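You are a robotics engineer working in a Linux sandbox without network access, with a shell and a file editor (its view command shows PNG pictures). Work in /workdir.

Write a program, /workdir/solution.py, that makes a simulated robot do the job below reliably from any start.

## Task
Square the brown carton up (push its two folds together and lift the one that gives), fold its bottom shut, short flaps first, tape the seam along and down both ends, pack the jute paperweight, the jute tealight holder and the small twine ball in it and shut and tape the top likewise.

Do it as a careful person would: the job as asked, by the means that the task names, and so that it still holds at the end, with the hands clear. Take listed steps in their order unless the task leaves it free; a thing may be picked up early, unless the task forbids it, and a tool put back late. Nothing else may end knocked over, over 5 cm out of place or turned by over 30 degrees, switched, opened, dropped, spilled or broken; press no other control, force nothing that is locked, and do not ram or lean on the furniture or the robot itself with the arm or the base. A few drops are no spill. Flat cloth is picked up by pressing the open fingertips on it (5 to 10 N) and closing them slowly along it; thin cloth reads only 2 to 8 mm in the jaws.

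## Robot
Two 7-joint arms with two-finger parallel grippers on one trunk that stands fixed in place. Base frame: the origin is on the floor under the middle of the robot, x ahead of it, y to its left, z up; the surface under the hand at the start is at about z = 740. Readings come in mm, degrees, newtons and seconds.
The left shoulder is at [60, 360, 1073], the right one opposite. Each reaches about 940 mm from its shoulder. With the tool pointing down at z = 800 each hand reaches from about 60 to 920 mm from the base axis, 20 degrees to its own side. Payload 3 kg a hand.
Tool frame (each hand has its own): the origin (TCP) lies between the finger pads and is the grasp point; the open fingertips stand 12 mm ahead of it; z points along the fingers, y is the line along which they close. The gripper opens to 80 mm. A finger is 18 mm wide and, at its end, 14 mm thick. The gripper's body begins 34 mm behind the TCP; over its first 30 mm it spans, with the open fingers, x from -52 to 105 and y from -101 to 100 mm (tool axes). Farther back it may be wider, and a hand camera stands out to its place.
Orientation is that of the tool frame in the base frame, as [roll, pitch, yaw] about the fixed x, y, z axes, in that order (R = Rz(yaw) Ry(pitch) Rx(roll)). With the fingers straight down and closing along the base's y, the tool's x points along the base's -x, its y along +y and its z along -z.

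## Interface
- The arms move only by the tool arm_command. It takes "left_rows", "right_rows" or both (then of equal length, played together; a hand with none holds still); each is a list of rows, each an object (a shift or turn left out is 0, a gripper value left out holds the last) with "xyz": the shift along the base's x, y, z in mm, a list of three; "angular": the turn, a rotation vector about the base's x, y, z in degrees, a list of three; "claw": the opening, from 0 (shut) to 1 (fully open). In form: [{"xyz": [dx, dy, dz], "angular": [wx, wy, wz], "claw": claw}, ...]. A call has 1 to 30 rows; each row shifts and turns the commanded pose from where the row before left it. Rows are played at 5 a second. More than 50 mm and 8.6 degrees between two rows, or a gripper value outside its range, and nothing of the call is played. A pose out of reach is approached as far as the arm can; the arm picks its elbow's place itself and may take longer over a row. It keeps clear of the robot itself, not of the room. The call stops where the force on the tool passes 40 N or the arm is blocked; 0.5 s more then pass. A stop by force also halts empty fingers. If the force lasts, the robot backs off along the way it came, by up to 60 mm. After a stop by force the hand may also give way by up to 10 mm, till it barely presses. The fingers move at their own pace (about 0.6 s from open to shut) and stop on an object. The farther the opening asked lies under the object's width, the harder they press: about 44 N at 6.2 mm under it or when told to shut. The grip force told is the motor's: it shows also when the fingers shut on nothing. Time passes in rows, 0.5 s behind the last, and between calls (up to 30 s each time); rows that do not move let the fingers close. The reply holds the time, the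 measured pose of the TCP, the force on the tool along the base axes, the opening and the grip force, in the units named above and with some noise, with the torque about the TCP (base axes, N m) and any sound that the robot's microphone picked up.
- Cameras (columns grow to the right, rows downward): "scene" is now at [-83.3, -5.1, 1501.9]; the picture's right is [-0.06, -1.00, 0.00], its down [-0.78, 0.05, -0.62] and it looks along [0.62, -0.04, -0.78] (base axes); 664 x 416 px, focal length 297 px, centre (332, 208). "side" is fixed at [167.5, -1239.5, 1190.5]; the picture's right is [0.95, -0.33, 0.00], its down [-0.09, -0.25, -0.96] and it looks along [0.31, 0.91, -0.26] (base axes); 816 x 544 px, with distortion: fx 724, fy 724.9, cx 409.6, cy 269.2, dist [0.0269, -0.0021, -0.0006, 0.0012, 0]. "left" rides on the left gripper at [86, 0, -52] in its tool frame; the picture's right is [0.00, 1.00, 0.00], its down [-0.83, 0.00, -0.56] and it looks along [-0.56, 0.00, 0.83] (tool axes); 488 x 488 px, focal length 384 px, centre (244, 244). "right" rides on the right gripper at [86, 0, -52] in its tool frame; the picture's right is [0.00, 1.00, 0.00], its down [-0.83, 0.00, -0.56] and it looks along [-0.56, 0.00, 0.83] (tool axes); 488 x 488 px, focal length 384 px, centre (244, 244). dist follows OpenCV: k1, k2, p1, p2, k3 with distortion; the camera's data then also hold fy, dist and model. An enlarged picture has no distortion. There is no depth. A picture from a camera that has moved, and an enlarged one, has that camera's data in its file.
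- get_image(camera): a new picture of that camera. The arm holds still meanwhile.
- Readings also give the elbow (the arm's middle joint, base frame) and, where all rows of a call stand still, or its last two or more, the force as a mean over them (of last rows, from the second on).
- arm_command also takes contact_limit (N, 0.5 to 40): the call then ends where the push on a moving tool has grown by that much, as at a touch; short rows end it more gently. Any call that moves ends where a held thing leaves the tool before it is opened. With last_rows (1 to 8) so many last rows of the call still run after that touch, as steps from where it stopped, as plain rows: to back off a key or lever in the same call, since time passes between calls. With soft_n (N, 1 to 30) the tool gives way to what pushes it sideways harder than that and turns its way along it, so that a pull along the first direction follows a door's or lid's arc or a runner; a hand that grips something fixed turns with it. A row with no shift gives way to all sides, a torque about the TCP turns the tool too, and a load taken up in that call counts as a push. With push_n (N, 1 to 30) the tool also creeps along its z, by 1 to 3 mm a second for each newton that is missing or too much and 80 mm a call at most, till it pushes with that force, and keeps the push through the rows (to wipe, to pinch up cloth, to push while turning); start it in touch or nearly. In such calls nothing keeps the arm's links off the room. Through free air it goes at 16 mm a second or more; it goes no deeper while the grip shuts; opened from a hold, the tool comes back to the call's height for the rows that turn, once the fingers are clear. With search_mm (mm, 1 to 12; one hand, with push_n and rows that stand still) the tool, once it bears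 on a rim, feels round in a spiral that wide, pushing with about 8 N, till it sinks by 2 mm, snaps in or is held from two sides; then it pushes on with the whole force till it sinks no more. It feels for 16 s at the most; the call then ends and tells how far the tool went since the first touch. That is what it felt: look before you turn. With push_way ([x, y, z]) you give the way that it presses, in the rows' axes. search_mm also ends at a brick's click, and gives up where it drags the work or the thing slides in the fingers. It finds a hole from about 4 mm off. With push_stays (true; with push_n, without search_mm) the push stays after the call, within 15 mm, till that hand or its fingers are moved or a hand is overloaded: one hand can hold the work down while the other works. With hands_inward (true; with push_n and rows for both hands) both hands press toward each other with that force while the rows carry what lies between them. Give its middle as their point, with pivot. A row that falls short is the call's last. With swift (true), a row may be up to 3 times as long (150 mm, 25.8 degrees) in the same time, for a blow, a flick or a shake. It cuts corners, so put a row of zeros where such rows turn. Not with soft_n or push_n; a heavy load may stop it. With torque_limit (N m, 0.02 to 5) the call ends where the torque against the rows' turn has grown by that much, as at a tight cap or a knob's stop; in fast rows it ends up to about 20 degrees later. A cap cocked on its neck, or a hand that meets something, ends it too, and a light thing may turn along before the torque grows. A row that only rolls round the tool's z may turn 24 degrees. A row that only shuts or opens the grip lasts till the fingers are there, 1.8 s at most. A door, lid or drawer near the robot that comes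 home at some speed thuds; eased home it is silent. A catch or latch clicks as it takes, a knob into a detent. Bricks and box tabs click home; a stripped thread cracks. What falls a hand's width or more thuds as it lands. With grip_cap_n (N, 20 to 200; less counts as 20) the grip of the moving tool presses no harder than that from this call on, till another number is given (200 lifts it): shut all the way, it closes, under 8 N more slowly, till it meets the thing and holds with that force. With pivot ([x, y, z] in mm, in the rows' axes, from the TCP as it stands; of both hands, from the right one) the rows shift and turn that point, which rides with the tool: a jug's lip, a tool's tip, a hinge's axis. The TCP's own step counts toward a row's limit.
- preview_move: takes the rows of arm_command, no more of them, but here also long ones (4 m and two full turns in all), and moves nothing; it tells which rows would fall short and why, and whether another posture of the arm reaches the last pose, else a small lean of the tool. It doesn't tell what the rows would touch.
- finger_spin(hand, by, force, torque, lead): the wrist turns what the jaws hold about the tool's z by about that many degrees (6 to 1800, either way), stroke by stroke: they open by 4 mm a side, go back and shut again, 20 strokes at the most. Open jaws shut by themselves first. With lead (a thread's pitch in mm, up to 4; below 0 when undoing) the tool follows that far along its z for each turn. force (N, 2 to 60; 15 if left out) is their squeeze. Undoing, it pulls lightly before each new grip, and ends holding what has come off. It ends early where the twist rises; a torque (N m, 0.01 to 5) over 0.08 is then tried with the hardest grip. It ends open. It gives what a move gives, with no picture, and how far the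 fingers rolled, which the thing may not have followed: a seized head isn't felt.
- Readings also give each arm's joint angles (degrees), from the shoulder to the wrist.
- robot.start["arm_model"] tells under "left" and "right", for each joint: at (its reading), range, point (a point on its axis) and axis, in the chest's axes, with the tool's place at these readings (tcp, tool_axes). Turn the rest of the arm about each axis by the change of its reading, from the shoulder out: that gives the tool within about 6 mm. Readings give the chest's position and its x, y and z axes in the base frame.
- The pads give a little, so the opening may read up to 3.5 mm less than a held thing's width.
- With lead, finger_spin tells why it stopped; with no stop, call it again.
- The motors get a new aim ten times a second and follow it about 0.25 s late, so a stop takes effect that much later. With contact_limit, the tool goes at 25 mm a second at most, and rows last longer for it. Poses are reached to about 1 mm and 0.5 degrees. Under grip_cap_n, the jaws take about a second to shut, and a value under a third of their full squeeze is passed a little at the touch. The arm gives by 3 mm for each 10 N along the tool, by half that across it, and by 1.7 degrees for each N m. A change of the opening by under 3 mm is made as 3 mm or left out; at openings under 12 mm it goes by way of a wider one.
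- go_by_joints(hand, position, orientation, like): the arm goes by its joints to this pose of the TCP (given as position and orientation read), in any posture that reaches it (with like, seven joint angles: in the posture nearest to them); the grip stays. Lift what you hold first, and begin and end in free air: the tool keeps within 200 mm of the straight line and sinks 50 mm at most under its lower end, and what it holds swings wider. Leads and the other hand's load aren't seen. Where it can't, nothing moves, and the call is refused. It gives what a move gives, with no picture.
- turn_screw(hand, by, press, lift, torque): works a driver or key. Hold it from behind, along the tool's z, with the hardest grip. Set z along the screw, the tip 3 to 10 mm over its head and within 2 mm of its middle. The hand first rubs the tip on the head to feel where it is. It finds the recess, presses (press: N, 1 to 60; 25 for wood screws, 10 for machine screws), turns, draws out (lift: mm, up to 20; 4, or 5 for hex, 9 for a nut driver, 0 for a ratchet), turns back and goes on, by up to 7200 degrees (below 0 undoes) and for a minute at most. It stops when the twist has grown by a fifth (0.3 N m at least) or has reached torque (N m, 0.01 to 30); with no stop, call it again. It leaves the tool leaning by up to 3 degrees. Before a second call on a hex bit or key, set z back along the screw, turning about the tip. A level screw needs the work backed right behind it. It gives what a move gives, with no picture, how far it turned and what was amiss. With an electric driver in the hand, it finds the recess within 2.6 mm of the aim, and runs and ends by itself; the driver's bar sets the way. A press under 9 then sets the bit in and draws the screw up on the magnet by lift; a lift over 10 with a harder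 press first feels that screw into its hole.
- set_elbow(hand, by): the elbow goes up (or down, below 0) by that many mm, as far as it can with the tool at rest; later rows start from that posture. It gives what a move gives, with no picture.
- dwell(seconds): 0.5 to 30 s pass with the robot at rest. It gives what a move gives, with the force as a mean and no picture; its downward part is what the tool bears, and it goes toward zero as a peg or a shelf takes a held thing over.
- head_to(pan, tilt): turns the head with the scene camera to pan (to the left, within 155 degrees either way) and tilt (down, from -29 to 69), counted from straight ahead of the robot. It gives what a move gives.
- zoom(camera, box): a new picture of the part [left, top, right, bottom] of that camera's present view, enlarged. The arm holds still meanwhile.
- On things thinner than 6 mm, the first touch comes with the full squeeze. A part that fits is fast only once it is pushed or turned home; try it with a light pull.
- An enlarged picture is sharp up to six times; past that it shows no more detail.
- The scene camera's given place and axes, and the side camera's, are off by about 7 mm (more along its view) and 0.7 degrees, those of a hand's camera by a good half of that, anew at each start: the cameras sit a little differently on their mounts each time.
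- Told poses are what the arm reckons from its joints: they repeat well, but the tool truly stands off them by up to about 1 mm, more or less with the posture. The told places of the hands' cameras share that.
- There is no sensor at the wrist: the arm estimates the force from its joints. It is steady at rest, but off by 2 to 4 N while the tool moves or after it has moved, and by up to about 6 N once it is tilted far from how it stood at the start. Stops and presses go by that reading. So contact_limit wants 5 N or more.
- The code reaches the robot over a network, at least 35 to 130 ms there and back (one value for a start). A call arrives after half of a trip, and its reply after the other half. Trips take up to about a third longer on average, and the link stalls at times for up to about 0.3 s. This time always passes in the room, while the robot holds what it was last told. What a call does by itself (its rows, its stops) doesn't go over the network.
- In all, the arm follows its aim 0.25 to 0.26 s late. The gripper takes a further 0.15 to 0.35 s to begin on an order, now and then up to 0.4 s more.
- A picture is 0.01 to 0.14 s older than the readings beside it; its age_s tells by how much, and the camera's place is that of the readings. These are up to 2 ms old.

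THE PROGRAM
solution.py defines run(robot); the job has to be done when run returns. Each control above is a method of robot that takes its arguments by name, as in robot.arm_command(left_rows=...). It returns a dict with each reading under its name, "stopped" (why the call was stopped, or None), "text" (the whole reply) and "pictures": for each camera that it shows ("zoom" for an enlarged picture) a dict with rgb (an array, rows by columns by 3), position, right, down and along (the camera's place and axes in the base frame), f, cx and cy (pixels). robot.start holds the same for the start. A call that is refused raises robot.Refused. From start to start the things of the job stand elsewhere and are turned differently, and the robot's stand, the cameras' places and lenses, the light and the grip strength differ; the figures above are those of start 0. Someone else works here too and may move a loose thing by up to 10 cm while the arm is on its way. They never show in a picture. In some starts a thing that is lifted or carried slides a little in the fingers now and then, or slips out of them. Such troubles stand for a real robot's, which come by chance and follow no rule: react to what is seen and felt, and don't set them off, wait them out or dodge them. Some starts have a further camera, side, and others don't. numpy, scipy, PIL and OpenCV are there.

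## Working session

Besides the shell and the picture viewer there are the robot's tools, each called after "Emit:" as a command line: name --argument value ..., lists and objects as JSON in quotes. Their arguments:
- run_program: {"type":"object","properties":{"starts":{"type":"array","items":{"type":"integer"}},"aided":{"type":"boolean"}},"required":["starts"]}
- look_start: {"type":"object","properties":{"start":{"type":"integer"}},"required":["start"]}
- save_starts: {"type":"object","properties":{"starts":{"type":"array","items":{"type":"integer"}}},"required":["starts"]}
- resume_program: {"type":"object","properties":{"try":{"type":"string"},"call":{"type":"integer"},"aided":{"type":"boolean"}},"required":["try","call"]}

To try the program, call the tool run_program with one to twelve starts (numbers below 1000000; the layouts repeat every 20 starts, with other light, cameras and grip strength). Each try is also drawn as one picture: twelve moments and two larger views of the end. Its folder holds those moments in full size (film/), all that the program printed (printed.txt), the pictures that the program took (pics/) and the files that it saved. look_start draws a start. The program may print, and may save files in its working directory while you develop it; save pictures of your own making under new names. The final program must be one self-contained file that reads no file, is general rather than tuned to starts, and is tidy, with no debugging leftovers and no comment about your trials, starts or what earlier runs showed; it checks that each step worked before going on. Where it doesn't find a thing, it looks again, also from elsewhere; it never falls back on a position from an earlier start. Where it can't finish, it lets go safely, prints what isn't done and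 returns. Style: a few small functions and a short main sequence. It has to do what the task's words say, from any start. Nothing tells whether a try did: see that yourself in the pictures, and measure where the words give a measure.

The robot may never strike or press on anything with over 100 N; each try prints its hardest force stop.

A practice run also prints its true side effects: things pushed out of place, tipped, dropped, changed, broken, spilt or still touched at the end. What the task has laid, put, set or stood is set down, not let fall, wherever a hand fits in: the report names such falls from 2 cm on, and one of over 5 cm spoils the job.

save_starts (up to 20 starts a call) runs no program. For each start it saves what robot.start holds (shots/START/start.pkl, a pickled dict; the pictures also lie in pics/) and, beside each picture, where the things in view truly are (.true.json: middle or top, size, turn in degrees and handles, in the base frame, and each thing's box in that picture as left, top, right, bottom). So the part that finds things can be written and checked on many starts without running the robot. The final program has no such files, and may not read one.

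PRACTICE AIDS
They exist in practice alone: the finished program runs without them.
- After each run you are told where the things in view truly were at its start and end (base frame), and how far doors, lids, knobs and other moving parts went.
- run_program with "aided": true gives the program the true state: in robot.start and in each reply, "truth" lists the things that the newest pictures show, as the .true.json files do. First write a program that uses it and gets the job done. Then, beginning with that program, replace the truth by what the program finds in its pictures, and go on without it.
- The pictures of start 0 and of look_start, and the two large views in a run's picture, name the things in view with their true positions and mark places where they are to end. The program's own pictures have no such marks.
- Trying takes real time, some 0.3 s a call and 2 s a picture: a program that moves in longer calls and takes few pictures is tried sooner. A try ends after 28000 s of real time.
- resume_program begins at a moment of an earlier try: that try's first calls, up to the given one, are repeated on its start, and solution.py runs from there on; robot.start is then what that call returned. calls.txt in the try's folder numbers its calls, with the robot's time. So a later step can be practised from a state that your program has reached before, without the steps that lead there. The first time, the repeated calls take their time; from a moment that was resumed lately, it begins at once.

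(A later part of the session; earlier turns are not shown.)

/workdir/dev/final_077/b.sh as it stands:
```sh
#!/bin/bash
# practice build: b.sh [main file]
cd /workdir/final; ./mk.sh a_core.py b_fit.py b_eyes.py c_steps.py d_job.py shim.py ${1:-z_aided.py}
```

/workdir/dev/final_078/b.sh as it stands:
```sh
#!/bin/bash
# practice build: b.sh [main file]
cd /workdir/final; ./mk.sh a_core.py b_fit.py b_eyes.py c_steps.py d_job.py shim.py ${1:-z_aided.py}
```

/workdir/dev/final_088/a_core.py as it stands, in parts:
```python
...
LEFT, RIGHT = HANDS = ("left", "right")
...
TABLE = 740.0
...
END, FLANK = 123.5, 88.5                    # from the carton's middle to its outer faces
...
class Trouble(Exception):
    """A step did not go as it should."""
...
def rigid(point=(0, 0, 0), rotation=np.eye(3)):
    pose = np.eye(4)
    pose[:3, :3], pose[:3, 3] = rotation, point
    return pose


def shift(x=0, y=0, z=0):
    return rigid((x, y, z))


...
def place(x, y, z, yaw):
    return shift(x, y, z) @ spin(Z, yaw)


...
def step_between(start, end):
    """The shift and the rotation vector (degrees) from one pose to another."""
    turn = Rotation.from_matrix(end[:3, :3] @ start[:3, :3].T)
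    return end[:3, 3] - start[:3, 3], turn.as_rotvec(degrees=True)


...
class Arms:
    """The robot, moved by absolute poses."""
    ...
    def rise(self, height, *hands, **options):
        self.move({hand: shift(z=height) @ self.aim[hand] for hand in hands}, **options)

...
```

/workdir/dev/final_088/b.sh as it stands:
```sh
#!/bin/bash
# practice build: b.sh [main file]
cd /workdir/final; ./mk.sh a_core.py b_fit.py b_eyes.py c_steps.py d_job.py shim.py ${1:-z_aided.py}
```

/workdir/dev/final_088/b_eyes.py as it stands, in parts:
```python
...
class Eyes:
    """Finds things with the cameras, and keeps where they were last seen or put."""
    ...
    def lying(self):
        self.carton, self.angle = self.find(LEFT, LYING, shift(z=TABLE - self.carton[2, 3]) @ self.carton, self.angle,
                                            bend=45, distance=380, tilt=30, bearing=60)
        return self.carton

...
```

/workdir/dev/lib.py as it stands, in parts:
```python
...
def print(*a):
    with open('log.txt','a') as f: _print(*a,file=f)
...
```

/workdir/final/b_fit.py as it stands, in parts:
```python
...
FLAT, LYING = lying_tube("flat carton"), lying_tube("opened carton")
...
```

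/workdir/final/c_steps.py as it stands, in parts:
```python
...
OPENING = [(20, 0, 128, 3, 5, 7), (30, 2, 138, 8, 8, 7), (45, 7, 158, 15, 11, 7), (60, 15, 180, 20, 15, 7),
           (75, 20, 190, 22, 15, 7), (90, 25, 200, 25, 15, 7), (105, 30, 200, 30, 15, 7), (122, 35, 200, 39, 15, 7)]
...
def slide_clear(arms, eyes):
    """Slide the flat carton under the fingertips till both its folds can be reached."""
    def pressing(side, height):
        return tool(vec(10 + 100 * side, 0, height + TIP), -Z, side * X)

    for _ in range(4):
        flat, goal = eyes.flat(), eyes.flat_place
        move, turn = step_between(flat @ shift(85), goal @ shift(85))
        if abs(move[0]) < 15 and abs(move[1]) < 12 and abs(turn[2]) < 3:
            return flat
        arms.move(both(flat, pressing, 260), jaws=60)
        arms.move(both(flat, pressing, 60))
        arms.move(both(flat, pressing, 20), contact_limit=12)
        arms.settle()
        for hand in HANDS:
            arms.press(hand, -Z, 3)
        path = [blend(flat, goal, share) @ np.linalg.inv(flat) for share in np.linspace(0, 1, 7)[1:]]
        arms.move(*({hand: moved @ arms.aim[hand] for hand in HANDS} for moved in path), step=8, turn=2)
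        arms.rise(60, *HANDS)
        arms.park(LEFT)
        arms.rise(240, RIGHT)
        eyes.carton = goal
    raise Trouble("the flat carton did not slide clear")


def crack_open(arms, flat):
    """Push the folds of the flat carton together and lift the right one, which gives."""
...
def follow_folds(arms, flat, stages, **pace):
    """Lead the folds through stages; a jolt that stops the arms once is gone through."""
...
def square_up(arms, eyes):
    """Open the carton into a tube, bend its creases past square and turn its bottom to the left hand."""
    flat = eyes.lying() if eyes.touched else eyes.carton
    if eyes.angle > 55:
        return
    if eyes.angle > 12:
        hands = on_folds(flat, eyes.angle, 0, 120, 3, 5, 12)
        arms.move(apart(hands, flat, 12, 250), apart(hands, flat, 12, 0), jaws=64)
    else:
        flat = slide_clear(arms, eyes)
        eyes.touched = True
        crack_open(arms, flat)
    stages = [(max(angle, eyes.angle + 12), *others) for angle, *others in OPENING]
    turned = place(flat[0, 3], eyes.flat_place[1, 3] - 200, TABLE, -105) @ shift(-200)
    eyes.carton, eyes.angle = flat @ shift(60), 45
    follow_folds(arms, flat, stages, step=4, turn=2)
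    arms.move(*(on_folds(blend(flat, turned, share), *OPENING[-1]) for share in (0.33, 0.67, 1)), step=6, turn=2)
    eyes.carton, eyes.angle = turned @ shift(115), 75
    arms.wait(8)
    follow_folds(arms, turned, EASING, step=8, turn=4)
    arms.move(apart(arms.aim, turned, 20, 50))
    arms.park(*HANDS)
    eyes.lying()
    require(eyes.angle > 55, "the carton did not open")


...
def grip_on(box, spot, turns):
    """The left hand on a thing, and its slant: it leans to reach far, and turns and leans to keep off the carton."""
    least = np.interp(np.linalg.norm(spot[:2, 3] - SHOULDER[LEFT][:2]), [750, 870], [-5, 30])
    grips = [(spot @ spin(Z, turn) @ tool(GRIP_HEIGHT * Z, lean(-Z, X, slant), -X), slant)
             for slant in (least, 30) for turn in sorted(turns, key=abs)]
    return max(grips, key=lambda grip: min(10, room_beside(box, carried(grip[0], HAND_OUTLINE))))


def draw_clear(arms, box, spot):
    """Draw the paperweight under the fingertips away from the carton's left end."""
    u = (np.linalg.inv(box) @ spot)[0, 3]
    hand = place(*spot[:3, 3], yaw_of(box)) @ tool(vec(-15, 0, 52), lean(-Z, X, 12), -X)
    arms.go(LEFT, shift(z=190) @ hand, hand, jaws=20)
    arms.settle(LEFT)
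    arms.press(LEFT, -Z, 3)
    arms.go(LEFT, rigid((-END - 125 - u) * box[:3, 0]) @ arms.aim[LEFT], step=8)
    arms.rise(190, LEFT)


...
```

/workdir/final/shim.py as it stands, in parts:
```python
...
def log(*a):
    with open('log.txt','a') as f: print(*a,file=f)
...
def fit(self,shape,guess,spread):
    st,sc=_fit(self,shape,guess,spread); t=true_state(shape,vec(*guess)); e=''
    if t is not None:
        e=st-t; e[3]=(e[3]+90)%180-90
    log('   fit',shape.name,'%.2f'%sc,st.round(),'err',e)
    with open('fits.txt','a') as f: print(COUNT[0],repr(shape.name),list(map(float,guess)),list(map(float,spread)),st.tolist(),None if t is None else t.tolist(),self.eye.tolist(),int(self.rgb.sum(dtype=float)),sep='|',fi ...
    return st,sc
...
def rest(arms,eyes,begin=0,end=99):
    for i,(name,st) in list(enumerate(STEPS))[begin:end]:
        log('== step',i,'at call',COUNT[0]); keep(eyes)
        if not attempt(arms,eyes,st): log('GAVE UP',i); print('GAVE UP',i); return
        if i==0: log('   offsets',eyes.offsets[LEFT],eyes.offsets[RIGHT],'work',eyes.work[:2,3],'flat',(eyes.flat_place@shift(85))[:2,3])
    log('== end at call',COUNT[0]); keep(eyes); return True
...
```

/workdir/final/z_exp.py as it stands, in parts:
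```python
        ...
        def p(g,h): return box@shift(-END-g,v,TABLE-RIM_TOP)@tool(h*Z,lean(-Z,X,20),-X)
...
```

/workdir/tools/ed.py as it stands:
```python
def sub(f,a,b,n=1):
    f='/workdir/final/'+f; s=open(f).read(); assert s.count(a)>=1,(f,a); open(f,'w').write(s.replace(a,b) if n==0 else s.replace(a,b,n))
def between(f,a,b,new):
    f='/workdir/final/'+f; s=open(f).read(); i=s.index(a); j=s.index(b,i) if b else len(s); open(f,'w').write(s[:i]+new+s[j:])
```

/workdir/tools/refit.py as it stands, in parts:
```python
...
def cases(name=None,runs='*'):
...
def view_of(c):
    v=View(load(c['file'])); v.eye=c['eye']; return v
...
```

```bash
cd /workdir; cat final/b_fit.py final/b_eyes.py
```

```text
# ---------------------------------------------------------------- outlines in pictures

def hue(*weights):
    """What makes a thing stand out from its ground, as weights on log red, green and blue."""
    return lambda logs: logs @ np.float32(weights)


RED, GREEN, BROWN, GREY = hue(3, -3, 0), hue(-2, 3, -1), hue(4, 0, -4), hue(-4, 0, 4)
WOOD, LIT_WOOD, ORANGE = hue(8, -12, 4), hue(9.3, -12, 4), hue(0, 4, -4)
LIGHT, DARK, PINK = hue(1, 4, -2), hue(-1, -4, 2), hue(4, -6, 2)


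def card(logs):
    """Yellower than the table, but not as orange as the roll of tape."""
    return hue(-4, 12, -8)(logs) - 2 * np.maximum(0, BROWN(logs) - 4.5)


def prism(corners, bottom, top):
    return np.array([(x, y, z) for z in (bottom, top) for x, y in corners], float)


def block(length, width, bottom, top, x=0, y=0):
    return prism([(x + a * length / 2, y + b * width / 2) for a in (-1, 1) for b in (-1, 1)], bottom, top)


def drum(radius, bottom, top, x=0, y=0):
    return prism([(x, y) + radius * lean(X, Y, angle)[:2] for angle in range(0, 360, 20)], bottom, top)


class Shape:
    """Convex parts whose corners lie at `fixed` plus an arm that turns from `start` to `towards`.

    Parts of another tint are a shape of their own, `rest`.
    """

    def __init__(self, name, tint, *fixed, start=0, towards=0, good_fit=0.33, rest=None):
        self.name, self.tint, self.good_fit, self.rest = name, tint, good_fit, rest
        self.fixed, self.start, self.towards = np.vstack(fixed), start, towards
        self.parts = np.split(np.arange(len(self.fixed)), np.cumsum([len(part) for part in fixed])[:-1])

    def corners(self, states):
        """The corners in the base frame for each state (x, y, z, yaw, angle of the arms)."""
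        local = self.fixed + lean(self.start, self.towards, states[:, 4, None, None])
        return local @ Rotation.from_euler("z", states[:, 3:4], degrees=True).inv().as_matrix() + states[:, None, :3]


class View:
    """A picture, with its camera put right by `offset` along the camera's own axes."""

    def __init__(self, picture, offset=(0, 0, 0)):
        self.axes = vec(picture["right"], picture["down"], picture["along"])
        self.eye = picture["position"] + vec(*offset) @ self.axes
        self.focal, self.centre = picture["f"], vec(picture["cx"], picture["cy"]) - 0.5
        self.rgb = np.float32(picture["rgb"])

    def project(self, points):
        local = (points - self.eye) @ self.axes.T
        return local[..., :2] / np.maximum(local[..., 2:], 1) * self.focal + self.centre

    def tinted(self, tint, blur):
        return cv2.GaussianBlur(tint(np.log(self.rgb + 6)), (0, 0), blur)

    @staticmethod
    def sample(image, pixels):
        return cv2.remap(image, np.float32(pixels), None, cv2.INTER_LINEAR, borderValue=np.nan)

    def contrast(self, shape, states, reach):
        """For each state, how well its outline parts the shape's tint from the ground, from -1 to 1."""
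        pixels = self.project(shape.corners(states))
        hulls = [part[cv2.convexHull(np.float32(pixels[0, part]), returnPoints=False)[:, 0]] for part in shape.parts]
        starts, ends = np.concatenate(hulls), np.concatenate([np.roll(hull, -1) for hull in hulls])
        lengths = np.linalg.norm(pixels[0, ends] - pixels[0, starts], axis=1)
        spots = np.interp(np.arange(0.5, 160) / 160 * lengths.sum(), np.r_[0, lengths.cumsum()], range(len(starts) + 1))
        edge = spots.astype(int)
        runs = pixels[:, ends[edge]] - pixels[:, starts[edge]]
        points = pixels[:, starts[edge]] + runs * (spots - edge)[:, None]
        inward = runs[..., ::-1] * (-reach, reach) / (np.linalg.norm(runs, axis=2, keepdims=True) + 1e-6)
        image = self.tinted(shape.tint, reach / 2)
        steps = self.sample(image, points + inward) - self.sample(image, points - inward)
        outer = [all(cv2.pointPolygonTest(np.float32(pixels[0, hull]), point, True) < 1 for hull in hulls)
                 for point in points[0]]
        scores = np.nan_to_num(np.tanh(steps[:, outer])).mean(axis=1)
        return (scores + self.contrast(shape.rest, states, reach)) / 2 if shape.rest else scores

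    def fit(self, shape, guess, spread):
        """The state within `spread` of the guess whose outline fits best, and how well it does."""
        random, guess, spread = np.random.default_rng(0), vec(*guess), vec(*spread)
        size = np.ptp(shape.fixed, axis=0)[:2].max()
        reach = min(spread[0] / 5, size / 6, 20) * self.focal / np.linalg.norm(guess[:3] - self.eye)
        states = guess + random.uniform(-1, 1, (15000, 5)) * spread * np.repeat([0, 0.25, 1], [1, 2999, 12000])[:, None]
        for turn in range(20):
            scores = self.contrast(shape, states, max(2.0, reach * 0.75 ** turn))
            best = states[np.argsort(-scores)[:40]]
            base, plus, minus = best[random.integers(40, size=(3, 600))]
            states = np.vstack([best, np.clip(base + 0.8 * (plus - minus), guess - spread, guess + spread)])
        return best[0], scores.max()


def lying_tube(name):
    """The carton on a long wall, flat or opened; its arms are the short walls."""
    walls = np.repeat([0, SHORT + 1], 4)[:, None]
    return Shape(name, card, block(LONG + 1, WALL + 2 * FLAP, 0, 7), start=walls * X, towards=walls * Z)


def open_tube(rim):
    """The standing carton with its upper flaps up; its arms are the short walls."""
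    walls = np.tile([-FLANK, FLANK], 4)[:, None]
    return Shape("open carton", card, block(2 * END, 0, TABLE - rim, FLAP - 1), start=walls * X, towards=walls * Y)


def folded_box(rim):
    """The standing carton with its upper short flaps folded in; its arms are the long flaps."""
    sides = np.repeat([0, 0, 0, -1, 0, 1], 4)[:, None]
    return Shape("folded carton", card, block(2 * END, 2 * FLANK, TABLE - rim, 1),
                 *(block(LONG, 3, 0, 0, y=87 * side) for side in (-1, 1)),
                 start=FLAP * abs(sides) * Z, towards=-FLAP * sides * Y)


def gun_on_edge(pitch, height):
    """The gun standing with its nose down by `pitch`; the origin lies `height` under the middle of its roll."""
    stand = shift(z=height) @ spin(Y, pitch) @ spin(X, 90) @ shift(-76.7, -27)
    tape = (carried(stand, part) for part in (drum(53, -24, 24, 76.7, 27), drum(13, -24, 24, *ROLLER[:2])))
    return Shape("tape gun", RED, carried(stand, HANDLE), good_fit=0.45, rest=Shape("tape", ORANGE, *tape))


FLAT, LYING = lying_tube("flat carton"), lying_tube("opened carton")
HANDLE = block(128, 22, -14, 14, -50)
GUN = Shape("tape gun", RED, HANDLE, drum(37, 27, 27, 76.7, 27), good_fit=0.45)
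OVERTURNED = Shape("tape gun", RED, HANDLE, drum(10, 20, 20, 24, -54) * (3.2, 1, 1), good_fit=0.45)
ON_EDGE = (gun_on_edge(-6, 29), gun_on_edge(132, 22))
BOARD = Shape("board", GREY, block(150, 300, 0, 9))
PAPERWEIGHT = Shape("jute paperweight", LIGHT, block(100, 54, 14, 32), rest=Shape("flower", PINK, drum(16, 33, 33)))
HOLDER = Shape("jute tealight holder", DARK, drum(21.5, 40, 40), rest=Shape("rim", LIGHT, drum(27.5, 12, 40)))
BALL = Shape("small twine ball", GREEN, np.vstack([drum(27, 15, 27), drum(17, 3, 39)]), good_fit=0.24)


# ---------------------------------------------------------------- finding things

HAND_CAMERA = rigid((86, 0, -52), np.column_stack([Y, lean(-X, -Z, 34), lean(Z, -X, 34)]))
# The table that carton and hands need: half widths (second row) by the distance ahead of or behind the middle.
FLAT_ROOM = [85, 95, 145, 160], [252, 227, 227, -300]
WORK_ROOM = [35, 45, 95, 150, 160], [240, 152, 130, 45, -300]


def state_of(pose, angle=0):
    return vec(*pose[:3, 3], yaw_of(pose), angle)


def top_of(shape, state):
    corners = shape.corners(state[None])[0]
    return vec(*(corners.min(axis=0) + corners.max(axis=0))[:2] / 2, corners[:, 2].max())


class Eyes:
    """Finds things with the cameras, and keeps where they were last seen or put."""

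    def __init__(self, arms):
        self.arms, self.offsets = arms, {camera: (0, 0, 0) for camera in HANDS + ("scene",)}
        self.carton = self.gun_home = self.board = self.flat_place = self.work = None
        self.angle, self.flaps, self.touched, self.things = 2, None, False, {}

    def view(self, camera):
        return View(self.arms.call("get_image", camera=camera)["pictures"][camera], self.offsets[camera])

    def look(self, hand, target, distance, tilt=12, bearing=0):
        """A hand's picture of a point, from the robot's side of it or `bearing` degrees left of that.

        What is too far off for this `tilt` is seen more from the side.
        """
        self.arms.park(*set(HANDS) - {hand})
        back = lean(-X, Y, bearing)
        for slant in range(tilt, tilt + 25, 3):
            up, down = lean(Z, back, slant), lean(-back, Z, slant)
            camera = rigid(target + distance * up, np.column_stack([np.cross(up, down), down, -up]))
            pose = camera @ np.linalg.inv(HAND_CAMERA)
            if np.linalg.norm(carried(pose, WRIST) - SHOULDER[hand]) < REACH:
                break
        if slant > tilt: log("   slant", hand, tilt, slant)
        self.arms.go(hand, pose, jaws=80, exact=False)
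        self.arms.settle(hand)
        return self.view(hand)

    def search(self, shape, guess, turn, bend=0):
        """Look for a thing all round a guess with the head's camera."""
        for pan in (0, 25, -25):
            self.arms.call("head_to", pan=pan, tilt=52)
            state, score = self.view("scene").fit(shape, guess, (280, 280, 0, turn, bend))
            if score > shape.good_fit:
                return state
        raise Trouble(f"the {shape.name} was not found")

    def find(self, hand, shape, pose, angle=0, turn=25, bend=0, **viewpoint):
        """The pose and the angle of a thing, from a hand's picture that has it in the middle."""
        guess = state_of(pose, angle)
        for _ in range(4):
            view = self.look(hand, top_of(shape, guess), **viewpoint)
            state, score = view.fit(shape, guess, (110, 110, 5, turn, bend))
            state[2] = guess[2]
            if score < shape.good_fit:
                self.arms.park(hand)
                state = self.search(shape, guess, turn, bend)
            elif np.linalg.norm(state[:2] - guess[:2]) < 35:
                return place(*state[:4]), state[4]
            guess = state
        raise Trouble(f"the {shape.name} could not be made out")

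    def calibrate(self, hand, shape, pose, angle=0):
        """Learn how a hand's camera sits on its mount from three views of a thing of known height."""
        guess, self.offsets[hand] = state_of(pose, angle), (0, 0, 0)
        views = [self.look(hand, top_of(shape, guess), 400, bearing=bearing) for bearing in (-45, 0, 45)]
        seen = np.concatenate([view.fit(shape, guess, (45, 45, 18, 8, 0))[0][:3] - guess[2] * Z for view in views])
        effects = np.vstack([np.column_stack([-view.axes.T, X, Y]) for view in views])
        answer, _, _, strengths = np.linalg.lstsq(effects, seen, rcond=None)
        log("   strengths", strengths * 10)
        require(strengths.min() > 0.3, f"the {hand} camera's views were too much alike")
        require(abs(effects @ answer - seen).max() < 4, f"the {hand} camera's views did not agree")
        self.offsets[hand] = answer[:3]
        self.arms.park(hand)
        return place(*answer[3:], *guess[2:4])

    def survey(self):
        """Find the carton, the gun and the board, and choose the places to work at."""
        self.arms.park(*HANDS)
        self.carton, self.gun_home, board = (place(*self.search(shape, guess, turn)[:4]) for shape, guess, turn in (
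            (FLAT, (560, -120, TABLE, -90, 2), 45), (GUN, (520, -570, GUN_HEIGHT, 0, 0), 45),
            (BOARD, (580, 230, TABLE, 0, 0), 90)))
        self.board = self.calibrate(LEFT, BOARD, board)
        self.board = self.find(LEFT, BOARD, self.board, distance=400)[0]
        self.arms.park(LEFT)
        self.carton = self.calibrate(RIGHT, FLAT, self.carton, 2)
        self.things = dict.fromkeys((PAPERWEIGHT, HOLDER, BALL), self.board @ shift(z=9))
        self.gun_home = self.gun()[0]
        middle = (self.carton @ shift(85))[:3, 3]
        edge = self.table_edge(middle)
        x = max(385, edge + np.interp(edge, [420, 500], [80, 62]))
        y = np.interp(x, [400, 500, 505], [-170, -230, -150])
        self.work = place(x, self.free_spot(x, y, WORK_ROOM)[0], TABLE, -90)
        nearest = max(edge + 45, 375)
        choices = np.arange(nearest, max(nearest + 1, min(middle[0] - 25, 460)), 5)
        x = max(choices, key=lambda x: min(self.free_spot(x, 0, FLAT_ROOM)[1], 10) + x / 10)
        self.flat_place = place(x, self.free_spot(x, middle[1], FLAT_ROOM)[0], TABLE, -90) @ shift(-85)

    def table_edge(self, middle):
        """The x of the table's near edge, where the wood begins on both sides of the flat carton."""
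        view = self.look(RIGHT, middle - 100 * X, 480)
        grid = middle + np.array([[(x, y, 0) for y in np.r_[-300:-210:3, 212:300:3]] for x in range(-350, -40, 2)])
        ahead, behind = view.project(grid + 4 * X), view.project(grid - 4 * X)
        wood, lit = view.tinted(WOOD, 1.5), view.tinted(LIT_WOOD, 1.5)
        steps = np.minimum(view.sample(lit, ahead) - view.sample(lit, behind),
                           view.sample(wood, ahead) - view.sample(wood, view.project(middle[None, None] + 30 * Y)))
        steps = np.nan_to_num(np.tanh(steps)).mean(axis=1)
        require(steps.max() > 0.2, "the table's edge was not found")
        return grid[steps.argmax(), 0, 0]

    def free_spot(self, x, y, room):
        """The y nearest to the one given that leaves the room between gun and board, and the play there."""
        corners = BOARD.fixed[[0, 1, 3, 2]]
        board = carried(self.board, np.vstack(np.linspace(corners, np.roll(corners, 1, axis=0), 60)))
        gun = carried(self.gun_home, [*drum(53, 0, 0, 76.7, 27), *np.linspace((-116, 11, 0), (194, -13, 0), 30)])
        right = max(gun[:, 1] + np.interp(abs(gun[:, 0] - x) - 20, *room))
        left = min(board[:, 1] - np.interp(abs(board[:, 0] - x), *room))
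        middle = (left + right) / 2
        return np.clip(y, min(right, middle), max(left, middle)), left - right

    def flat(self):
        self.carton = self.find(RIGHT, FLAT, self.carton, 2, distance=420)[0]
        return self.carton

    def lying(self):
        self.carton, self.angle = self.find(LEFT, LYING, shift(z=TABLE - self.carton[2, 3]) @ self.carton, self.angle,
                                            bend=45, distance=380, tilt=30, bearing=60)
        return self.carton

    def open_box(self, hand=LEFT, bend=0):
        self.carton, self.angle = self.find(hand, open_tube(self.carton[2, 3]), self.carton, self.angle,
                                            bend=bend, distance=320)
        return self.carton

    def shut_box(self):
        self.carton, self.flaps = self.find(LEFT, folded_box(self.carton[2, 3]), place(*self.carton[:3, 3], -120),
                                            self.flaps, turn=70, bend=30, distance=340)
        return self.carton

    def tape_on(self, box, spots):
        """Whether these spots of the carton's right half, and their twins on the left, differ from the card beside."""
        contrasts = []
        for hand in HANDS:
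            view = self.look(hand, carried(box, 60 * SIDE[hand] * X), 300, 42, -80 * SIDE[hand])
            logs, points = view.tinted(lambda logs: logs, 2), np.array([spots]) * (SIDE[hand], 1, 1)
            near, left, right, far = (view.sample(logs, view.project(carried(box, points + v * Y)))[0]
                                      for v in (-42, -8, 8, 42))
            contrasts += list(np.linalg.norm(left + right - near - far, axis=1) / 2)
        self.arms.park(RIGHT)
        log("   tape", (100 * np.array(contrasts)).astype(int))
        return not np.any(np.array(contrasts) < 0.22)

    def gun(self):
        """The gun's pose, and the shape that it shows: GUN as it is needed, else OVERTURNED or one ON_EDGE."""
        for leftwards in (0, 220, 440):
            guess = state_of(shift(y=leftwards) @ self.gun_home)
            for distance in (540, 460, 400):
                view = self.look(RIGHT, top_of(GUN, guess), distance)
                fits = [(*view.fit(shape, guess, (distance / 2, distance / 2, 0, 180, 0)), shape)
                        for shape in (GUN, OVERTURNED, *ON_EDGE)]
                guess, score, shape = max(fits, key=lambda fit: fit[1])
                if score > 0.8:
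                    break
            if score > shape.good_fit:
                return self.find(RIGHT, shape, place(*guess[:4]), distance=330)[0], shape
        raise Trouble("the tape gun was not found")

    def thing(self, shape):
        """Where a thing to be packed is, facing away from the left shoulder as far as its shape lets it."""
        spot = self.things[shape][:3, 3]
        bearing = np.degrees(np.arctan2(*(spot - SHOULDER[LEFT])[1::-1]))
        pose = self.find(LEFT, shape, place(*spot, bearing), turn=90 * (shape is PAPERWEIGHT), distance=280, tilt=20)[0]
        pose[2, 3] = TABLE + 9 * np.all(abs((np.linalg.inv(self.board) @ pose)[:2, 3]) < (80, 155))
        self.things[shape] = pose
        return pose
```

```bash
cd /workdir; ls runs | tail -20; cat tools/sum.sh; d=$(ls -d runs/091*105*); grep -n "PLANT\|TROUBLE\|draw_clear\|fit jute pap\|offsets\|fit board" $d/log.txt | cut -c1-220 | tail -40
```

```text
088_start87
088_start92
088_start93
088_start96
088_start97
088_start98
088_start99
089_start96
090_start100
090_start105
090_start107
090_start113
090_start116
090_start122
091_start100
091_start105
091_start107
091_start113
091_start116
091_start122
#!/bin/bash
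# summary of runs: sum.sh 056
for d in $(ls -d /workdir/runs/$1* | sort -V); do echo "-- $(basename $d): $(grep -c '== step' $d/log.txt) steps, $(grep -c '== end' $d/log.txt) end; $(grep offsets $d/log.txt | sed 's/.*work/work/')"; 
awk '/^== step/{s=$3} $1+0>0{c=$1} /TROUBLE|GAVE/{print "   s" s " c" c " " substr($0,1,110)} /thud/{print "   s" s " " substr($0,1,60) " thud"} /HEARD/&&(s==5||s==14){x=substr($0,index($0,"HEARD")+6); gsub(/rip/,"r",x); gsub(/snap/,"S",x); gsub(/[, ]/,"",x); p=p" "substr(x,1,6)} /pressed/&&(s==5||s==14){p=p" <"$2">"; g=$4} /   tape/{sub(/ *tape *\[/,""); sub(/\]/,""); m=999; for(i=1;i<=NF;i++) if($i+0<m) m=$i+0; t=t" min" m (m<35?"["$0"]":"")} END{print "   g" g p; if (t) print "   " t}' $d/log.txt; done
grep -H REFUSED /workdir/runs/$1*/log.txt | sed 's/.*runs.//; s/.log.txt//' | cut -c1-110
583:478 draw_clear:1054 arm L[580 44 786] F[0 0 4] w20.3 | C[673 -164 792] y-90 t90
585:479 draw_clear:1055 arm L[579 98 783] F[0 -2 -1] w20.2 | C[673 -164 792] y-90 t90
586:480 draw_clear:1056 arm L[579 98 974] F[1 0 -1] w20.2 | C[673 -164 792] y-90 t90
587:TROUBLE the jute paperweight lay too near the carton
608:   fit jute paperweight 0.18 [567. 107. 735. -89.   0.] err [-13.5  36.9  -5.  -90.    0. ]
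614:   fit jute paperweight 0.46 [ 473. -166.  740.  -23.    0.] err [-107.6 -235.9    0.   -23.8    0. ]
618:   fit jute paperweight 0.18 [ 522. -239.  735.  -90.    0.] err [ -59.  -308.7   -5.    89.     0. ]
624:   fit jute paperweight 0.46 [ 473. -164.  740.   14.    0.] err [-107.7 -233.8    0.    12.8    0. ]
628:   fit jute paperweight 0.19 [ 522. -237.  735.   90.    0.] err [ -59.2 -306.9   -5.    89.     0. ]
634:   fit jute paperweight 0.48 [ 471. -167.  740.   -2.    0.] err [-109.5 -236.9    0.    -3.1    0. ]
638:   fit jute paperweight 0.21 [ 522. -239.  735.  -90.    0.] err [ -59.  -308.8   -5.    89.2    0. ]
644:   fit jute paperweight 0.44 [ 473. -171.  740.  -28.    0.] err [-107.7 -240.6    0.   -29.2    0. ]
645:TROUBLE the jute paperweight could not be made out
666:   fit jute paperweight 0.18 [567. 107. 735. -89.   0.] err [-13.9  36.9  -5.   90.    0. ]
672:   fit jute paperweight 0.46 [ 474. -167.  740.  -27.    0.] err [-107.1 -237.2    0.   -27.5    0. ]
676:   fit jute paperweight 0.18 [ 522. -240.  735.  -90.    0.] err [ -58.8 -309.8   -5.    88.8    0. ]
682:   fit jute paperweight 0.46 [ 473. -165.  740.   -2.    0.] err [-108.3 -234.9    0.    -2.5    0. ]
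686:   fit jute paperweight 0.18 [ 522. -237.  735.   88.    0.] err [ -59.  -307.4   -5.    87.5    0. ]
692:   fit jute paperweight 0.46 [ 473. -165.  740.   15.    0.] err [-107.8 -235.5    0.    14.4    0. ]
696:   fit jute paperweight 0.19 [ 522. -238.  735.   90.    0.] err [ -59.  -307.9   -5.    88.8    0. ]
702:   fit jute paperweight 0.46 [ 473. -165.  740.  -18.    0.] err [-107.8 -234.8    0.   -19.2    0. ]
703:TROUBLE the jute paperweight could not be made out
724:   fit jute paperweight 0.17 [567. 107. 735. -89.   0.] err [-13.7  37.   -5.  -90.    0. ]
730:   fit jute paperweight 0.44 [ 471. -167.  740.   -3.    0.] err [-109.8 -237.5    0.    -3.6    0. ]
734:   fit jute paperweight 0.21 [ 522. -240.  735.  -90.    0.] err [ -58.9 -309.8   -5.    89.1    0. ]
740:   fit jute paperweight 0.47 [ 471. -167.  740.   -2.    0.] err [-109.7 -237.4    0.    -2.6    0. ]
744:   fit jute paperweight 0.20 [ 522. -239.  735.  -90.    0.] err [ -59.1 -308.8   -5.    89.3    0. ]
750:   fit jute paperweight 0.47 [ 473. -167.  740.   15.    0.] err [-108.2 -237.2    0.    14.3    0. ]
754:   fit jute paperweight 0.18 [ 522. -239.  735.   90.    0.] err [ -59.1 -309.    -5.    88.7    0. ]
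760:   fit jute paperweight 0.46 [ 474. -166.  740.  -20.    0.] err [-106.9 -236.3    0.   -21.2    0. ]
761:TROUBLE the jute paperweight could not be made out
782:   fit jute paperweight 0.17 [567. 107. 735. -89.   0.] err [-14.   36.9  -5.   89.7   0. ]
788:   fit jute paperweight 0.48 [ 472. -167.  740.   -3.    0.] err [-109.1 -237.2    0.    -4.     0. ]
792:   fit jute paperweight 0.16 [ 523. -240.  735.   87.    0.] err [ -57.9 -310.3   -5.    86.     0. ]
798:   fit jute paperweight 0.46 [ 473. -167.  740.  -29.    0.] err [-107.8 -236.6    0.   -29.6    0. ]
802:   fit jute paperweight 0.18 [ 522. -239.  735.  -90.    0.] err [ -58.6 -308.7   -5.    89.     0. ]
808:   fit jute paperweight 0.44 [ 473. -166.  740.   -2.    0.] err [-108.3 -235.6    0.    -2.6    0. ]
812:   fit jute paperweight 0.16 [ 524. -239.  735.  -90.    0.] err [ -57.1 -309.2   -4.8   89.5    0. ]
818:   fit jute paperweight 0.45 [ 473. -168.  740.   -4.    0.] err [-108.4 -238.2    0.    -5.1    0. ]
819:TROUBLE the jute paperweight could not be made out
```

```bash
cd /workdir; for d in $(ls -d runs/0[6-9]*_start* | sort -V); do [ -f $d/log.txt ] || continue; r=$(basename $d); n=$(grep -c '== step' $d/log.txt); s=$(grep -m1 '== step' $d/log.txt | awk '{print $3}'); [ "$s" = 0 ] || continue; e=$(grep -c '== end' $d/log.txt); t=$(awk '/^== step/{s=$3} /^TROUBLE/{printf "s%s:%s; ", s, substr($0,9,34)}' $d/log.txt | cut -c1-150); echo "$r n$n e$e $t"; done | awk '{split($1,a,"_"); if (a[1]>=70 && a[1]<=90) print}' | awk 'NF>3 || $3=="e0"' | cut -c1-170; echo; for r in 070 071 072 073 074 075 076 077 078 079 080 081 082 083 084 085 086 087 088 089 090; do echo -n "$r:$(ls -d runs/${r}_* 2>/dev/null| wc -l) "; done
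```

```text
070_start9 n5 e1 s4:the tape gun was not found; 
070_start14 n5 e1 s4:the hand met the gun; s4:the tape gun was not found; 
070_start19 n5 e0 s4:the arm was stopped (stopped in ro; s4:a long flap was missed; s4:the arm was stopped (stopped in ro; s4:the tape gun was not found; 
071_start20 n5 e0 s4:the arm was stopped (stopped in ro; s4:the left hand fell short; s4:the arm was stopped (stopped in ro; 
071_start21 n5 e0 s4:the arm was stopped (stopped in ro; s4:the right hand fell short; s4:the right hand fell short; 
071_start22 n5 e0 s4:the arm was stopped (stopped in ro; s4:the left hand fell short; s4:the right hand fell short; 
071_start24 n16 e1 s12:the small twine ball was missed; s13:the arm was stopped (stopped in ro; s14:the tape has a gap; 
071_start25 n6 e0 s5:the gun was not put down; s5:the arm was stopped (stopped in ro; s5:the arm was stopped (stopped in ro; 
071_start26 n14 e0 s13:the arm was stopped (stopped in ro; s13:the arm was stopped (stopped in ro; s13:the arm was stopped (stopped in ro; 
071_start32 n5 e0 s4:the arm was stopped (stopped in ro; s4:the left hand fell short; s4:the right hand fell short; 
071_start34 n14 e0 s13:the arm was stopped (stopped in ro; s13:the arm was stopped (stopped in ro; s13:the right hand fell short; 
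071_start38 n5 e0 s4:the arm was stopped (stopped in ro; s4:the right hand fell short; s4:the right hand fell short; 
071_start39 n14 e0 s13:the arm was stopped (stopped in ro; s13:the arm was stopped (stopped in ro; s13:the arm was stopped (stopped in ro; 
073_start27 n16 e1 s10:the jute tealight holder was misse; 
073_start28 n6 e0 s5:the tape has a gap; s5:the tape has a gap; s5:the right hand fell short; 
073_start42 n16 e1 s5:the arm was stopped (stopped in ro; s8:the arm was stopped (stopped in ro; 
074_start29 n16 e1 s14:the arm was stopped (stopped in ro; 
074_start31 n16 e1 s12:the hand met something beside the ; 
074_start33 n16 e1 s5:the tape has a gap; s5:the tape has a gap; 
074_start37 n16 e1 s12:the arm was stopped (stopped in ro; 
074_start44 n16 e1 s5:the arm was stopped (stopped in ro; 
074_start46 n15 e0 s1:the arm was stopped (stopped in ro; s14:the left hand fell short; s14:the left hand fell short; s14:the left hand fell short; 
078_start62 n6 e0 s5:the arm was stopped (stopped in ro; s5:the tape gun could not be made out; s5:the hand met the gun; 
078_start63 n16 e1 s5:the arm was stopped (stopped in ro; 
078_start65 n15 e0 s14:the left hand fell short; s14:the left hand fell short; s14:the left hand fell short; 
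078_start68 n16 e1 s14:the arm was stopped (stopped in ro; 
083_start82 n16 e1 s10:the hand met something beside the ; s14:the right hand fell short; 
083_start83 n16 e1 s12:the small twine ball was missed; 
083_start89 n16 e1 s12:the arm was stopped (stopped in ro; 
083_start95 n16 e1 s10:the jute tealight holder was misse; 
088_start86 n16 e1 s13:the left hand fell short; s14:the arm was stopped (stopped in ro; 
088_start87 n16 e1 s10:the arm was stopped (stopped in ro; 
088_start96 n13 e0 s10:the arm was stopped (stopped in ro; s12:the arm was stopped (stopped in ro; s12:the hand met something beside the ; s12:the hand met something bes
088_start102 n16 e1 s7:the arm was stopped (stopped in ro; 
090_start100 n11 e1 s8:the left hand fell short; s8:the left hand fell short; s8:the left hand fell short; s8:the left hand fell short; s8:the left hand fell short; s8:th
090_start105 n11 e1 s8:the jute paperweight could not be ; s8:the jute paperweight could not be ; s8:the jute paperweight could not be ; s8:the jute paperweight could not
090_start107 n11 e1 s8:the jute paperweight could not be ; s8:the jute paperweight could not be ; s8:the jute paperweight could not be ; s8:the jute paperweight could not
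090_start113 n6 e0 s1:the arm was stopped (stopped in ro; s1:the arm was stopped (stopped in ro; s2:the left hand fell short; s2:the left hand fell short; s2:the left ha
090_start116 n11 e1 s8:the jute paperweight was not found; s8:the jute paperweight was not found; s8:the jute paperweight could not be ; s8:the jute paperweight was not f
090_start122 n11 e1 s8:the hand met something beside the ; s8:the left hand fell short; s8:the left hand fell short; s8:the left hand fell short; s8:the left hand fell sh

070:3 071:10 072:1 073:8 074:12 075:1 076:1 077:1 078:12 079:1 080:1 081:1 082:1 083:12 084:1 085:1 086:1 087:5 088:12 089:1 090:6 
```

```bash
cd /workdir; cat tools/ed.py; cat > /tmp/e.py <<'EOF'
exec(open('/workdir/tools/ed.py').read())
sub('c_steps.py','''    """Slide the flat carton under the fingertips till both its folds can be reached."""''','''    """Press the carton flat and slide it under the fingertips till both its folds can be reached."""''')
sub('c_steps.py','''        flat, goal = eyes.flat(), eyes.flat_place
        move, turn = step_between(flat @ shift(85), goal @ shift(85))
        if abs(move[0]) < 15 and abs(move[1]) < 12 and abs(turn[2]) < 3:
''','''        flat, goal = eyes.flat() if eyes.angle < 5 else eyes.carton, eyes.flat_place
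        move, turn = step_between(flat @ shift(85), goal @ shift(85))
        if eyes.angle < 5 and abs(move[0]) < 15 and abs(move[1]) < 12 and abs(turn[2]) < 3:
''')
sub('c_steps.py','''        arms.rise(240, RIGHT)
        eyes.carton = goal
''','''        arms.rise(240, RIGHT)
        eyes.carton, eyes.angle = goal, 2
''')
between('c_steps.py','''    flat = eyes.lying() if eyes.touched else eyes.carton''','''    turned = place(flat[0, 3]''','''    if eyes.angle > 5:
        eyes.lying()
        if eyes.angle > 55:
            return
    flat = slide_clear(arms, eyes)
    eyes.angle = 45
    crack_open(arms, flat)
''')
EOF
python3 /tmp/e.py; sed -n '/^def square_up/,/^def push_left/p' final/c_steps.py
```

```text
def sub(f,a,b,n=1):
    f='/workdir/final/'+f; s=open(f).read(); assert s.count(a)>=1,(f,a); open(f,'w').write(s.replace(a,b) if n==0 else s.replace(a,b,n))
def between(f,a,b,new):
    f='/workdir/final/'+f; s=open(f).read(); i=s.index(a); j=s.index(b,i) if b else len(s); open(f,'w').write(s[:i]+new+s[j:])
def square_up(arms, eyes):
    """Open the carton into a tube, bend its creases past square and turn its bottom to the left hand."""
    if eyes.angle > 5:
        eyes.lying()
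        if eyes.angle > 55:
            return
    flat = slide_clear(arms, eyes)
    eyes.angle = 45
    crack_open(arms, flat)
    turned = place(flat[0, 3], eyes.flat_place[1, 3] - 200, TABLE, -105) @ shift(-200)
    eyes.carton, eyes.angle = flat @ shift(60), 45
    follow_folds(arms, flat, stages, step=4, turn=2)
    arms.move(*(on_folds(blend(flat, turned, share), *OPENING[-1]) for share in (0.33, 0.67, 1)), step=6, turn=2)
    eyes.carton, eyes.angle = turned @ shift(115), 75
    arms.wait(8)
    follow_folds(arms, turned, EASING, step=8, turn=4)
    arms.move(apart(arms.aim, turned, 20, 50))
    arms.park(*HANDS)
    eyes.lying()
    require(eyes.angle > 55, "the carton did not open")


def push_left(arms, eyes):
```

```bash
cd /workdir; cat > /tmp/e.py <<'EOF'
exec(open('/workdir/tools/ed.py').read())
sub('c_steps.py','''    if eyes.angle > 5:
        eyes.lying()
        if eyes.angle > 55:
            return
    flat = slide_clear(arms, eyes)
    eyes.angle = 45
    crack_open(arms, flat)
    turned = place(flat[0, 3], eyes.flat_place[1, 3] - 200, TABLE, -105) @ shift(-200)
    eyes.carton, eyes.angle = flat @ shift(60), 45
    follow_folds(arms, flat, stages, step=4, turn=2)
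''','''    if eyes.angle > 5:
        eyes.lying()
    if eyes.angle > 55:
        return
    flat = slide_clear(arms, eyes)
    turned = place(flat[0, 3], eyes.flat_place[1, 3] - 200, TABLE, -105) @ shift(-200)
    eyes.carton, eyes.angle = flat @ shift(30), 45
    crack_open(arms, flat)
    follow_folds(arms, flat, OPENING, step=4, turn=2)
''')
sub('b_eyes.py','self.angle, self.flaps, self.touched, self.things = 2, None, False, {}','self.angle, self.flaps, self.things = 2, None, {}')
sub('c_steps.py','for slant in (least, 30) for turn','for slant in (least, max(least, 10), 30) for turn')
sub('c_steps.py','rigid((-END - 125 - u) * box[:3, 0])','rigid((-END - 108 - u) * box[:3, 0])')
EOF
python3 /tmp/e.py; cat tools/refit.py; grep -c "opened carton" runs/09[01]*/fits.txt
```

```text
exec(open('/workdir/tools/vt.py').read())
import os,re
def cases(name=None,runs='*'):
    out=[]
    for d in sorted(glob.glob('/workdir/runs/'+runs)):
        if not os.path.exists(d+'/fits.txt'): continue
        cache=d+'/sums.json'
        if not os.path.exists(cache): json.dump({str(int(cv2.imread(f).sum(dtype=float))):f for f in glob.glob(d+'/pics/*.png')},open(cache,'w'))
        pics=json.load(open(cache))
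        for l in open(d+'/fits.txt'):
            w=l.strip().split('|')
            if len(w)<8: continue
            c,n,g,s,st,t,eye,h=w; n=eval(n)
            if (name and n!=name) or t=='None' or h not in pics: continue
            eye=np.array(eval(eye)); c=int(c)
            out.append(dict(run=d,call=c,name=n,guess=vec(*eval(g)),spread=vec(*eval(s)),state=vec(*eval(st)),truth=vec(*eval(t)),eye=eye,file=pics[h]))
    return out
def view_of(c):
    v=View(load(c['file'])); v.eye=c['eye']; return v
if __name__=='__main__':
    ims=[]
    for c in cases('open carton','05[1-9]*'):
        v=view_of(c); sh=open_tube(c['guess'][2]); t=c['truth']
        print(c['file'][-30:],c['state']-t,[round(float(v.contrast(sh,s[None],2)[0]),2) for s in(c['state'],t)])
        im=cv2.cvtColor(np.uint8(np.clip(v.tinted(card,1)*50+80,0,255)),cv2.COLOR_GRAY2BGR)
        ims.append(draw(v,sh,t,draw(v,sh,c['state'],im,col=(0,0,255))))
    cv2.imwrite('/workdir/view/a.png',grid(ims[1:4],3))
runs/090_start100/fits.txt:3
runs/090_start105/fits.txt:3
runs/090_start107/fits.txt:3
runs/090_start113/fits.txt:11
runs/090_start116/fits.txt:2
runs/090_start122/fits.txt:2
runs/091_start100/fits.txt:6
runs/091_start105/fits.txt:5
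runs/091_start107/fits.txt:10
runs/091_start113/fits.txt:11
runs/091_start116/fits.txt:27
runs/091_start122/fits.txt:9
```

```bash
cd /workdir; cat tools/vt.py | head -30; cat > /tmp/t.py <<'EOF'
import sys
sys.argv=['x']
src=open('/workdir/tools/refit.py').read().split("if __name__")[0]
exec(src)
from multiprocessing import Pool
cs=cases('opened carton','09[01]*')+cases('opened carton','088*')
cs=[c for c in cs if c['spread'][0]<200]
def f(c):
    v=view_of(c); sp=c['spread'].copy(); sp[4]=75
    st,sc=v.fit(LYING,c['guess'],sp); return st,sc
with Pool(8) as p: rs=p.map(f,cs)
for c,(st,sc) in zip(cs,rs):
    e=st-c['truth']; e0=c['state']-c['truth']
    if abs(e[4])>3 or abs(e0[4])>3 or sc<0.48: print(c['run'][-12:],c['call'],'true %.0f guess %.0f'%(c['truth'][4],c['guess'][4]),'old',e0.round().astype(int),'new',e.round().astype(int),'%.2f'%sc)
print(len(cs),np.percentile([r[1] for r in rs],[0,5,25,50,100]).round(2))
EOF
nproc; time python3 /tmp/t.py
```

```text
import sys,json,pickle,time,glob
sys.path.insert(0,'/workdir')
exec(open('/workdir/final/a_core.py').read()+open('/workdir/final/b_fit.py').read())
np.set_printoptions(precision=1,suppress=True,linewidth=200)
def load(f):
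    c=json.load(open(f[:-4]+'.json')); c['rgb']=cv2.imread(f)[:,:,::-1]; return c
def draw(v,shape,st,im=None,k=1,col=(0,255,0)):
    if im is None: im=cv2.resize(np.uint8(v.rgb[:,:,::-1]),None,fx=k,fy=k,interpolation=cv2.INTER_CUBIC)
    px=(v.project(shape.corners(st[None]))[0]+.5)*k-.5
    for p in shape.parts: cv2.polylines(im,[np.int32(cv2.convexHull(np.float32(px[p]))*16)],True,col,1,cv2.LINE_AA,4)
    return im
def grid(ims,cols,k=1):
    ims=list(ims)+[ims[0]*0]*(-len(ims)%cols)
    return cv2.resize(np.vstack([np.hstack(ims[i:i+cols]) for i in range(0,len(ims),cols)]),None,fx=k,fy=k,interpolation=cv2.INTER_AREA)
2
090_start107 117 true 82 guess 75 old [-2  1  1  0  1] new [-2  1  1  0  1] 0.47
090_start107 120 true 82 guess 82 old [-2  2  2  0 -1] new [-2  2  2  0  0] 0.45
090_start107 123 true 82 guess 81 old [-2  1  2  0 -1] new [-2  1  2  0 -1] 0.45
090_start113 190 true 89 guess 75 old [ 15 188  -1  21 -44] new [ 15 186   3  22 -48] 0.09
091_start100 192 true 22 guess 75 old [-2  0 -5  0  8] new [-2  0  1  0  3] 0.62
091_start100 236 true 25 guess 75 old [-2  0 -4  0  5] new [-2  0 -3  0  4] 0.60
091_start107 155 true 28 guess 30 old [-1  1  3 -1  2] new [ 0  1  3 -1  2] 0.47
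091_start107 230 true 87 guess 75 old [-2  3  3  0  0] new [-2  3  3  0  0] 0.48
091_start107 248 true 87 guess 88 old [-1  2  2  0  0] new [-1  2  2  0  0] 0.45
091_start113 161 true 19 guess 75 old [ 0 -1 -5  1 11] new [-2  0  2  0  1] 0.61
091_start113 204 true 20 guess 75 old [ 0 -1 -5  0 10] new [-2 -1  2  0  1] 0.61
091_start116 216 true 2 guess 75 old [21 -2 -5 -1 87] new [-1 -1  5  0  0] 0.63
091_start116 219 true 2 guess 89 old [22  0 -5 -1 80] new [ 1 -2 -5  0 12] 0.42
091_start116 222 true 2 guess 82 old [20 -1 -5  0 82] new [-1 -2 -5  0  5] 0.57
091_start116 234 true 2 guess 84 old [14 79 -1 -1 63] new [-4 31 -5  0  7] 0.33
091_start116 258 true 2 guess 84 old [ 7 79 -3 -1 37] new [-4 31 -5  0  7] 0.33
091_start116 282 true 2 guess 84 old [12 80 -5 -1 55] new [-4 31 -5  0  7] 0.32
091_start116 306 true 2 guess 84 old [ 7 75 -5 -1 37] new [-4 31 -5  0  7] 0.33
091_start116 330 true 2 guess 84 old [15 68 -4 -1 68] new [-4 31 -5  0  7] 0.33
091_start122 136 true 22 guess 75 old [-3  3 -5  0  8] new [-3  3 -2  0  4] 0.56
091_start122 183 true 18 guess 75 old [-2  1 -5  0 12] new [-3  2  5  0 -3] 0.57
091_start122 227 true 19 guess 75 old [-3  2 -5  0 11] new [-5  2  5  0 -3] 0.60
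091_start122 271 true 21 guess 75 old [-3  2 -5  0  9] new [-3  2 -5  0  4] 0.56
088_start111 124 true 83 guess 80 old [-1  6  5  0 -2] new [ 0  6  5  0 -2] 0.47
/088_start87 121 true 83 guess 82 old [-2  4  2  0 -2] new [-2  4  1  0 -2] 0.46
/088_start87 124 true 83 guess 81 old [-3  4  2  0 -1] new [-3  4  2  0 -1] 0.46
/088_start92 118 true 74 guess 75 old [-2  5  2  0 -1] new [-2  5  2  0 -1] 0.48
/088_start92 121 true 74 guess 73 old [-2  5  1  0 -1] new [-2  5  1  0 -1] 0.48
102 [0.1 0.3 0.5 0.6 0.7]
real	0m37.040s
user	0m57.262s
sys	0m9.651s
```

```bash
cd /workdir; cat > /tmp/e.py <<'EOF'
exec(open('/workdir/tools/ed.py').read())
sub('b_eyes.py','bend=45, distance=380, tilt=30, bearing=60)','bend=80, distance=380, tilt=30, bearing=60)')
EOF
python3 /tmp/e.py; cat > final/z_exp2.py <<'EOF'


def run(robot):
    arms=Arms(robot); eyes=Eyes(arms)
    k=int(np.sum(robot.start['pictures']['scene']['rgb'],dtype=np.int64))%7; k=(1,2,3,4,5,6,7)[k]; n=[0]; ff=follow_folds
    def broken(arms,flat,stages,**pace):
        for st in stages:
            ff(arms,flat,[st],**pace); n[0]+=1
            if n[0]==k: log('TROUBLE ABORT after',k); raise Trouble('practice')
    globals()['follow_folds']=broken
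    rest(arms,eyes,0,4)
EOF
final/b.sh z_exp2.py
```

```text
(no output)
```

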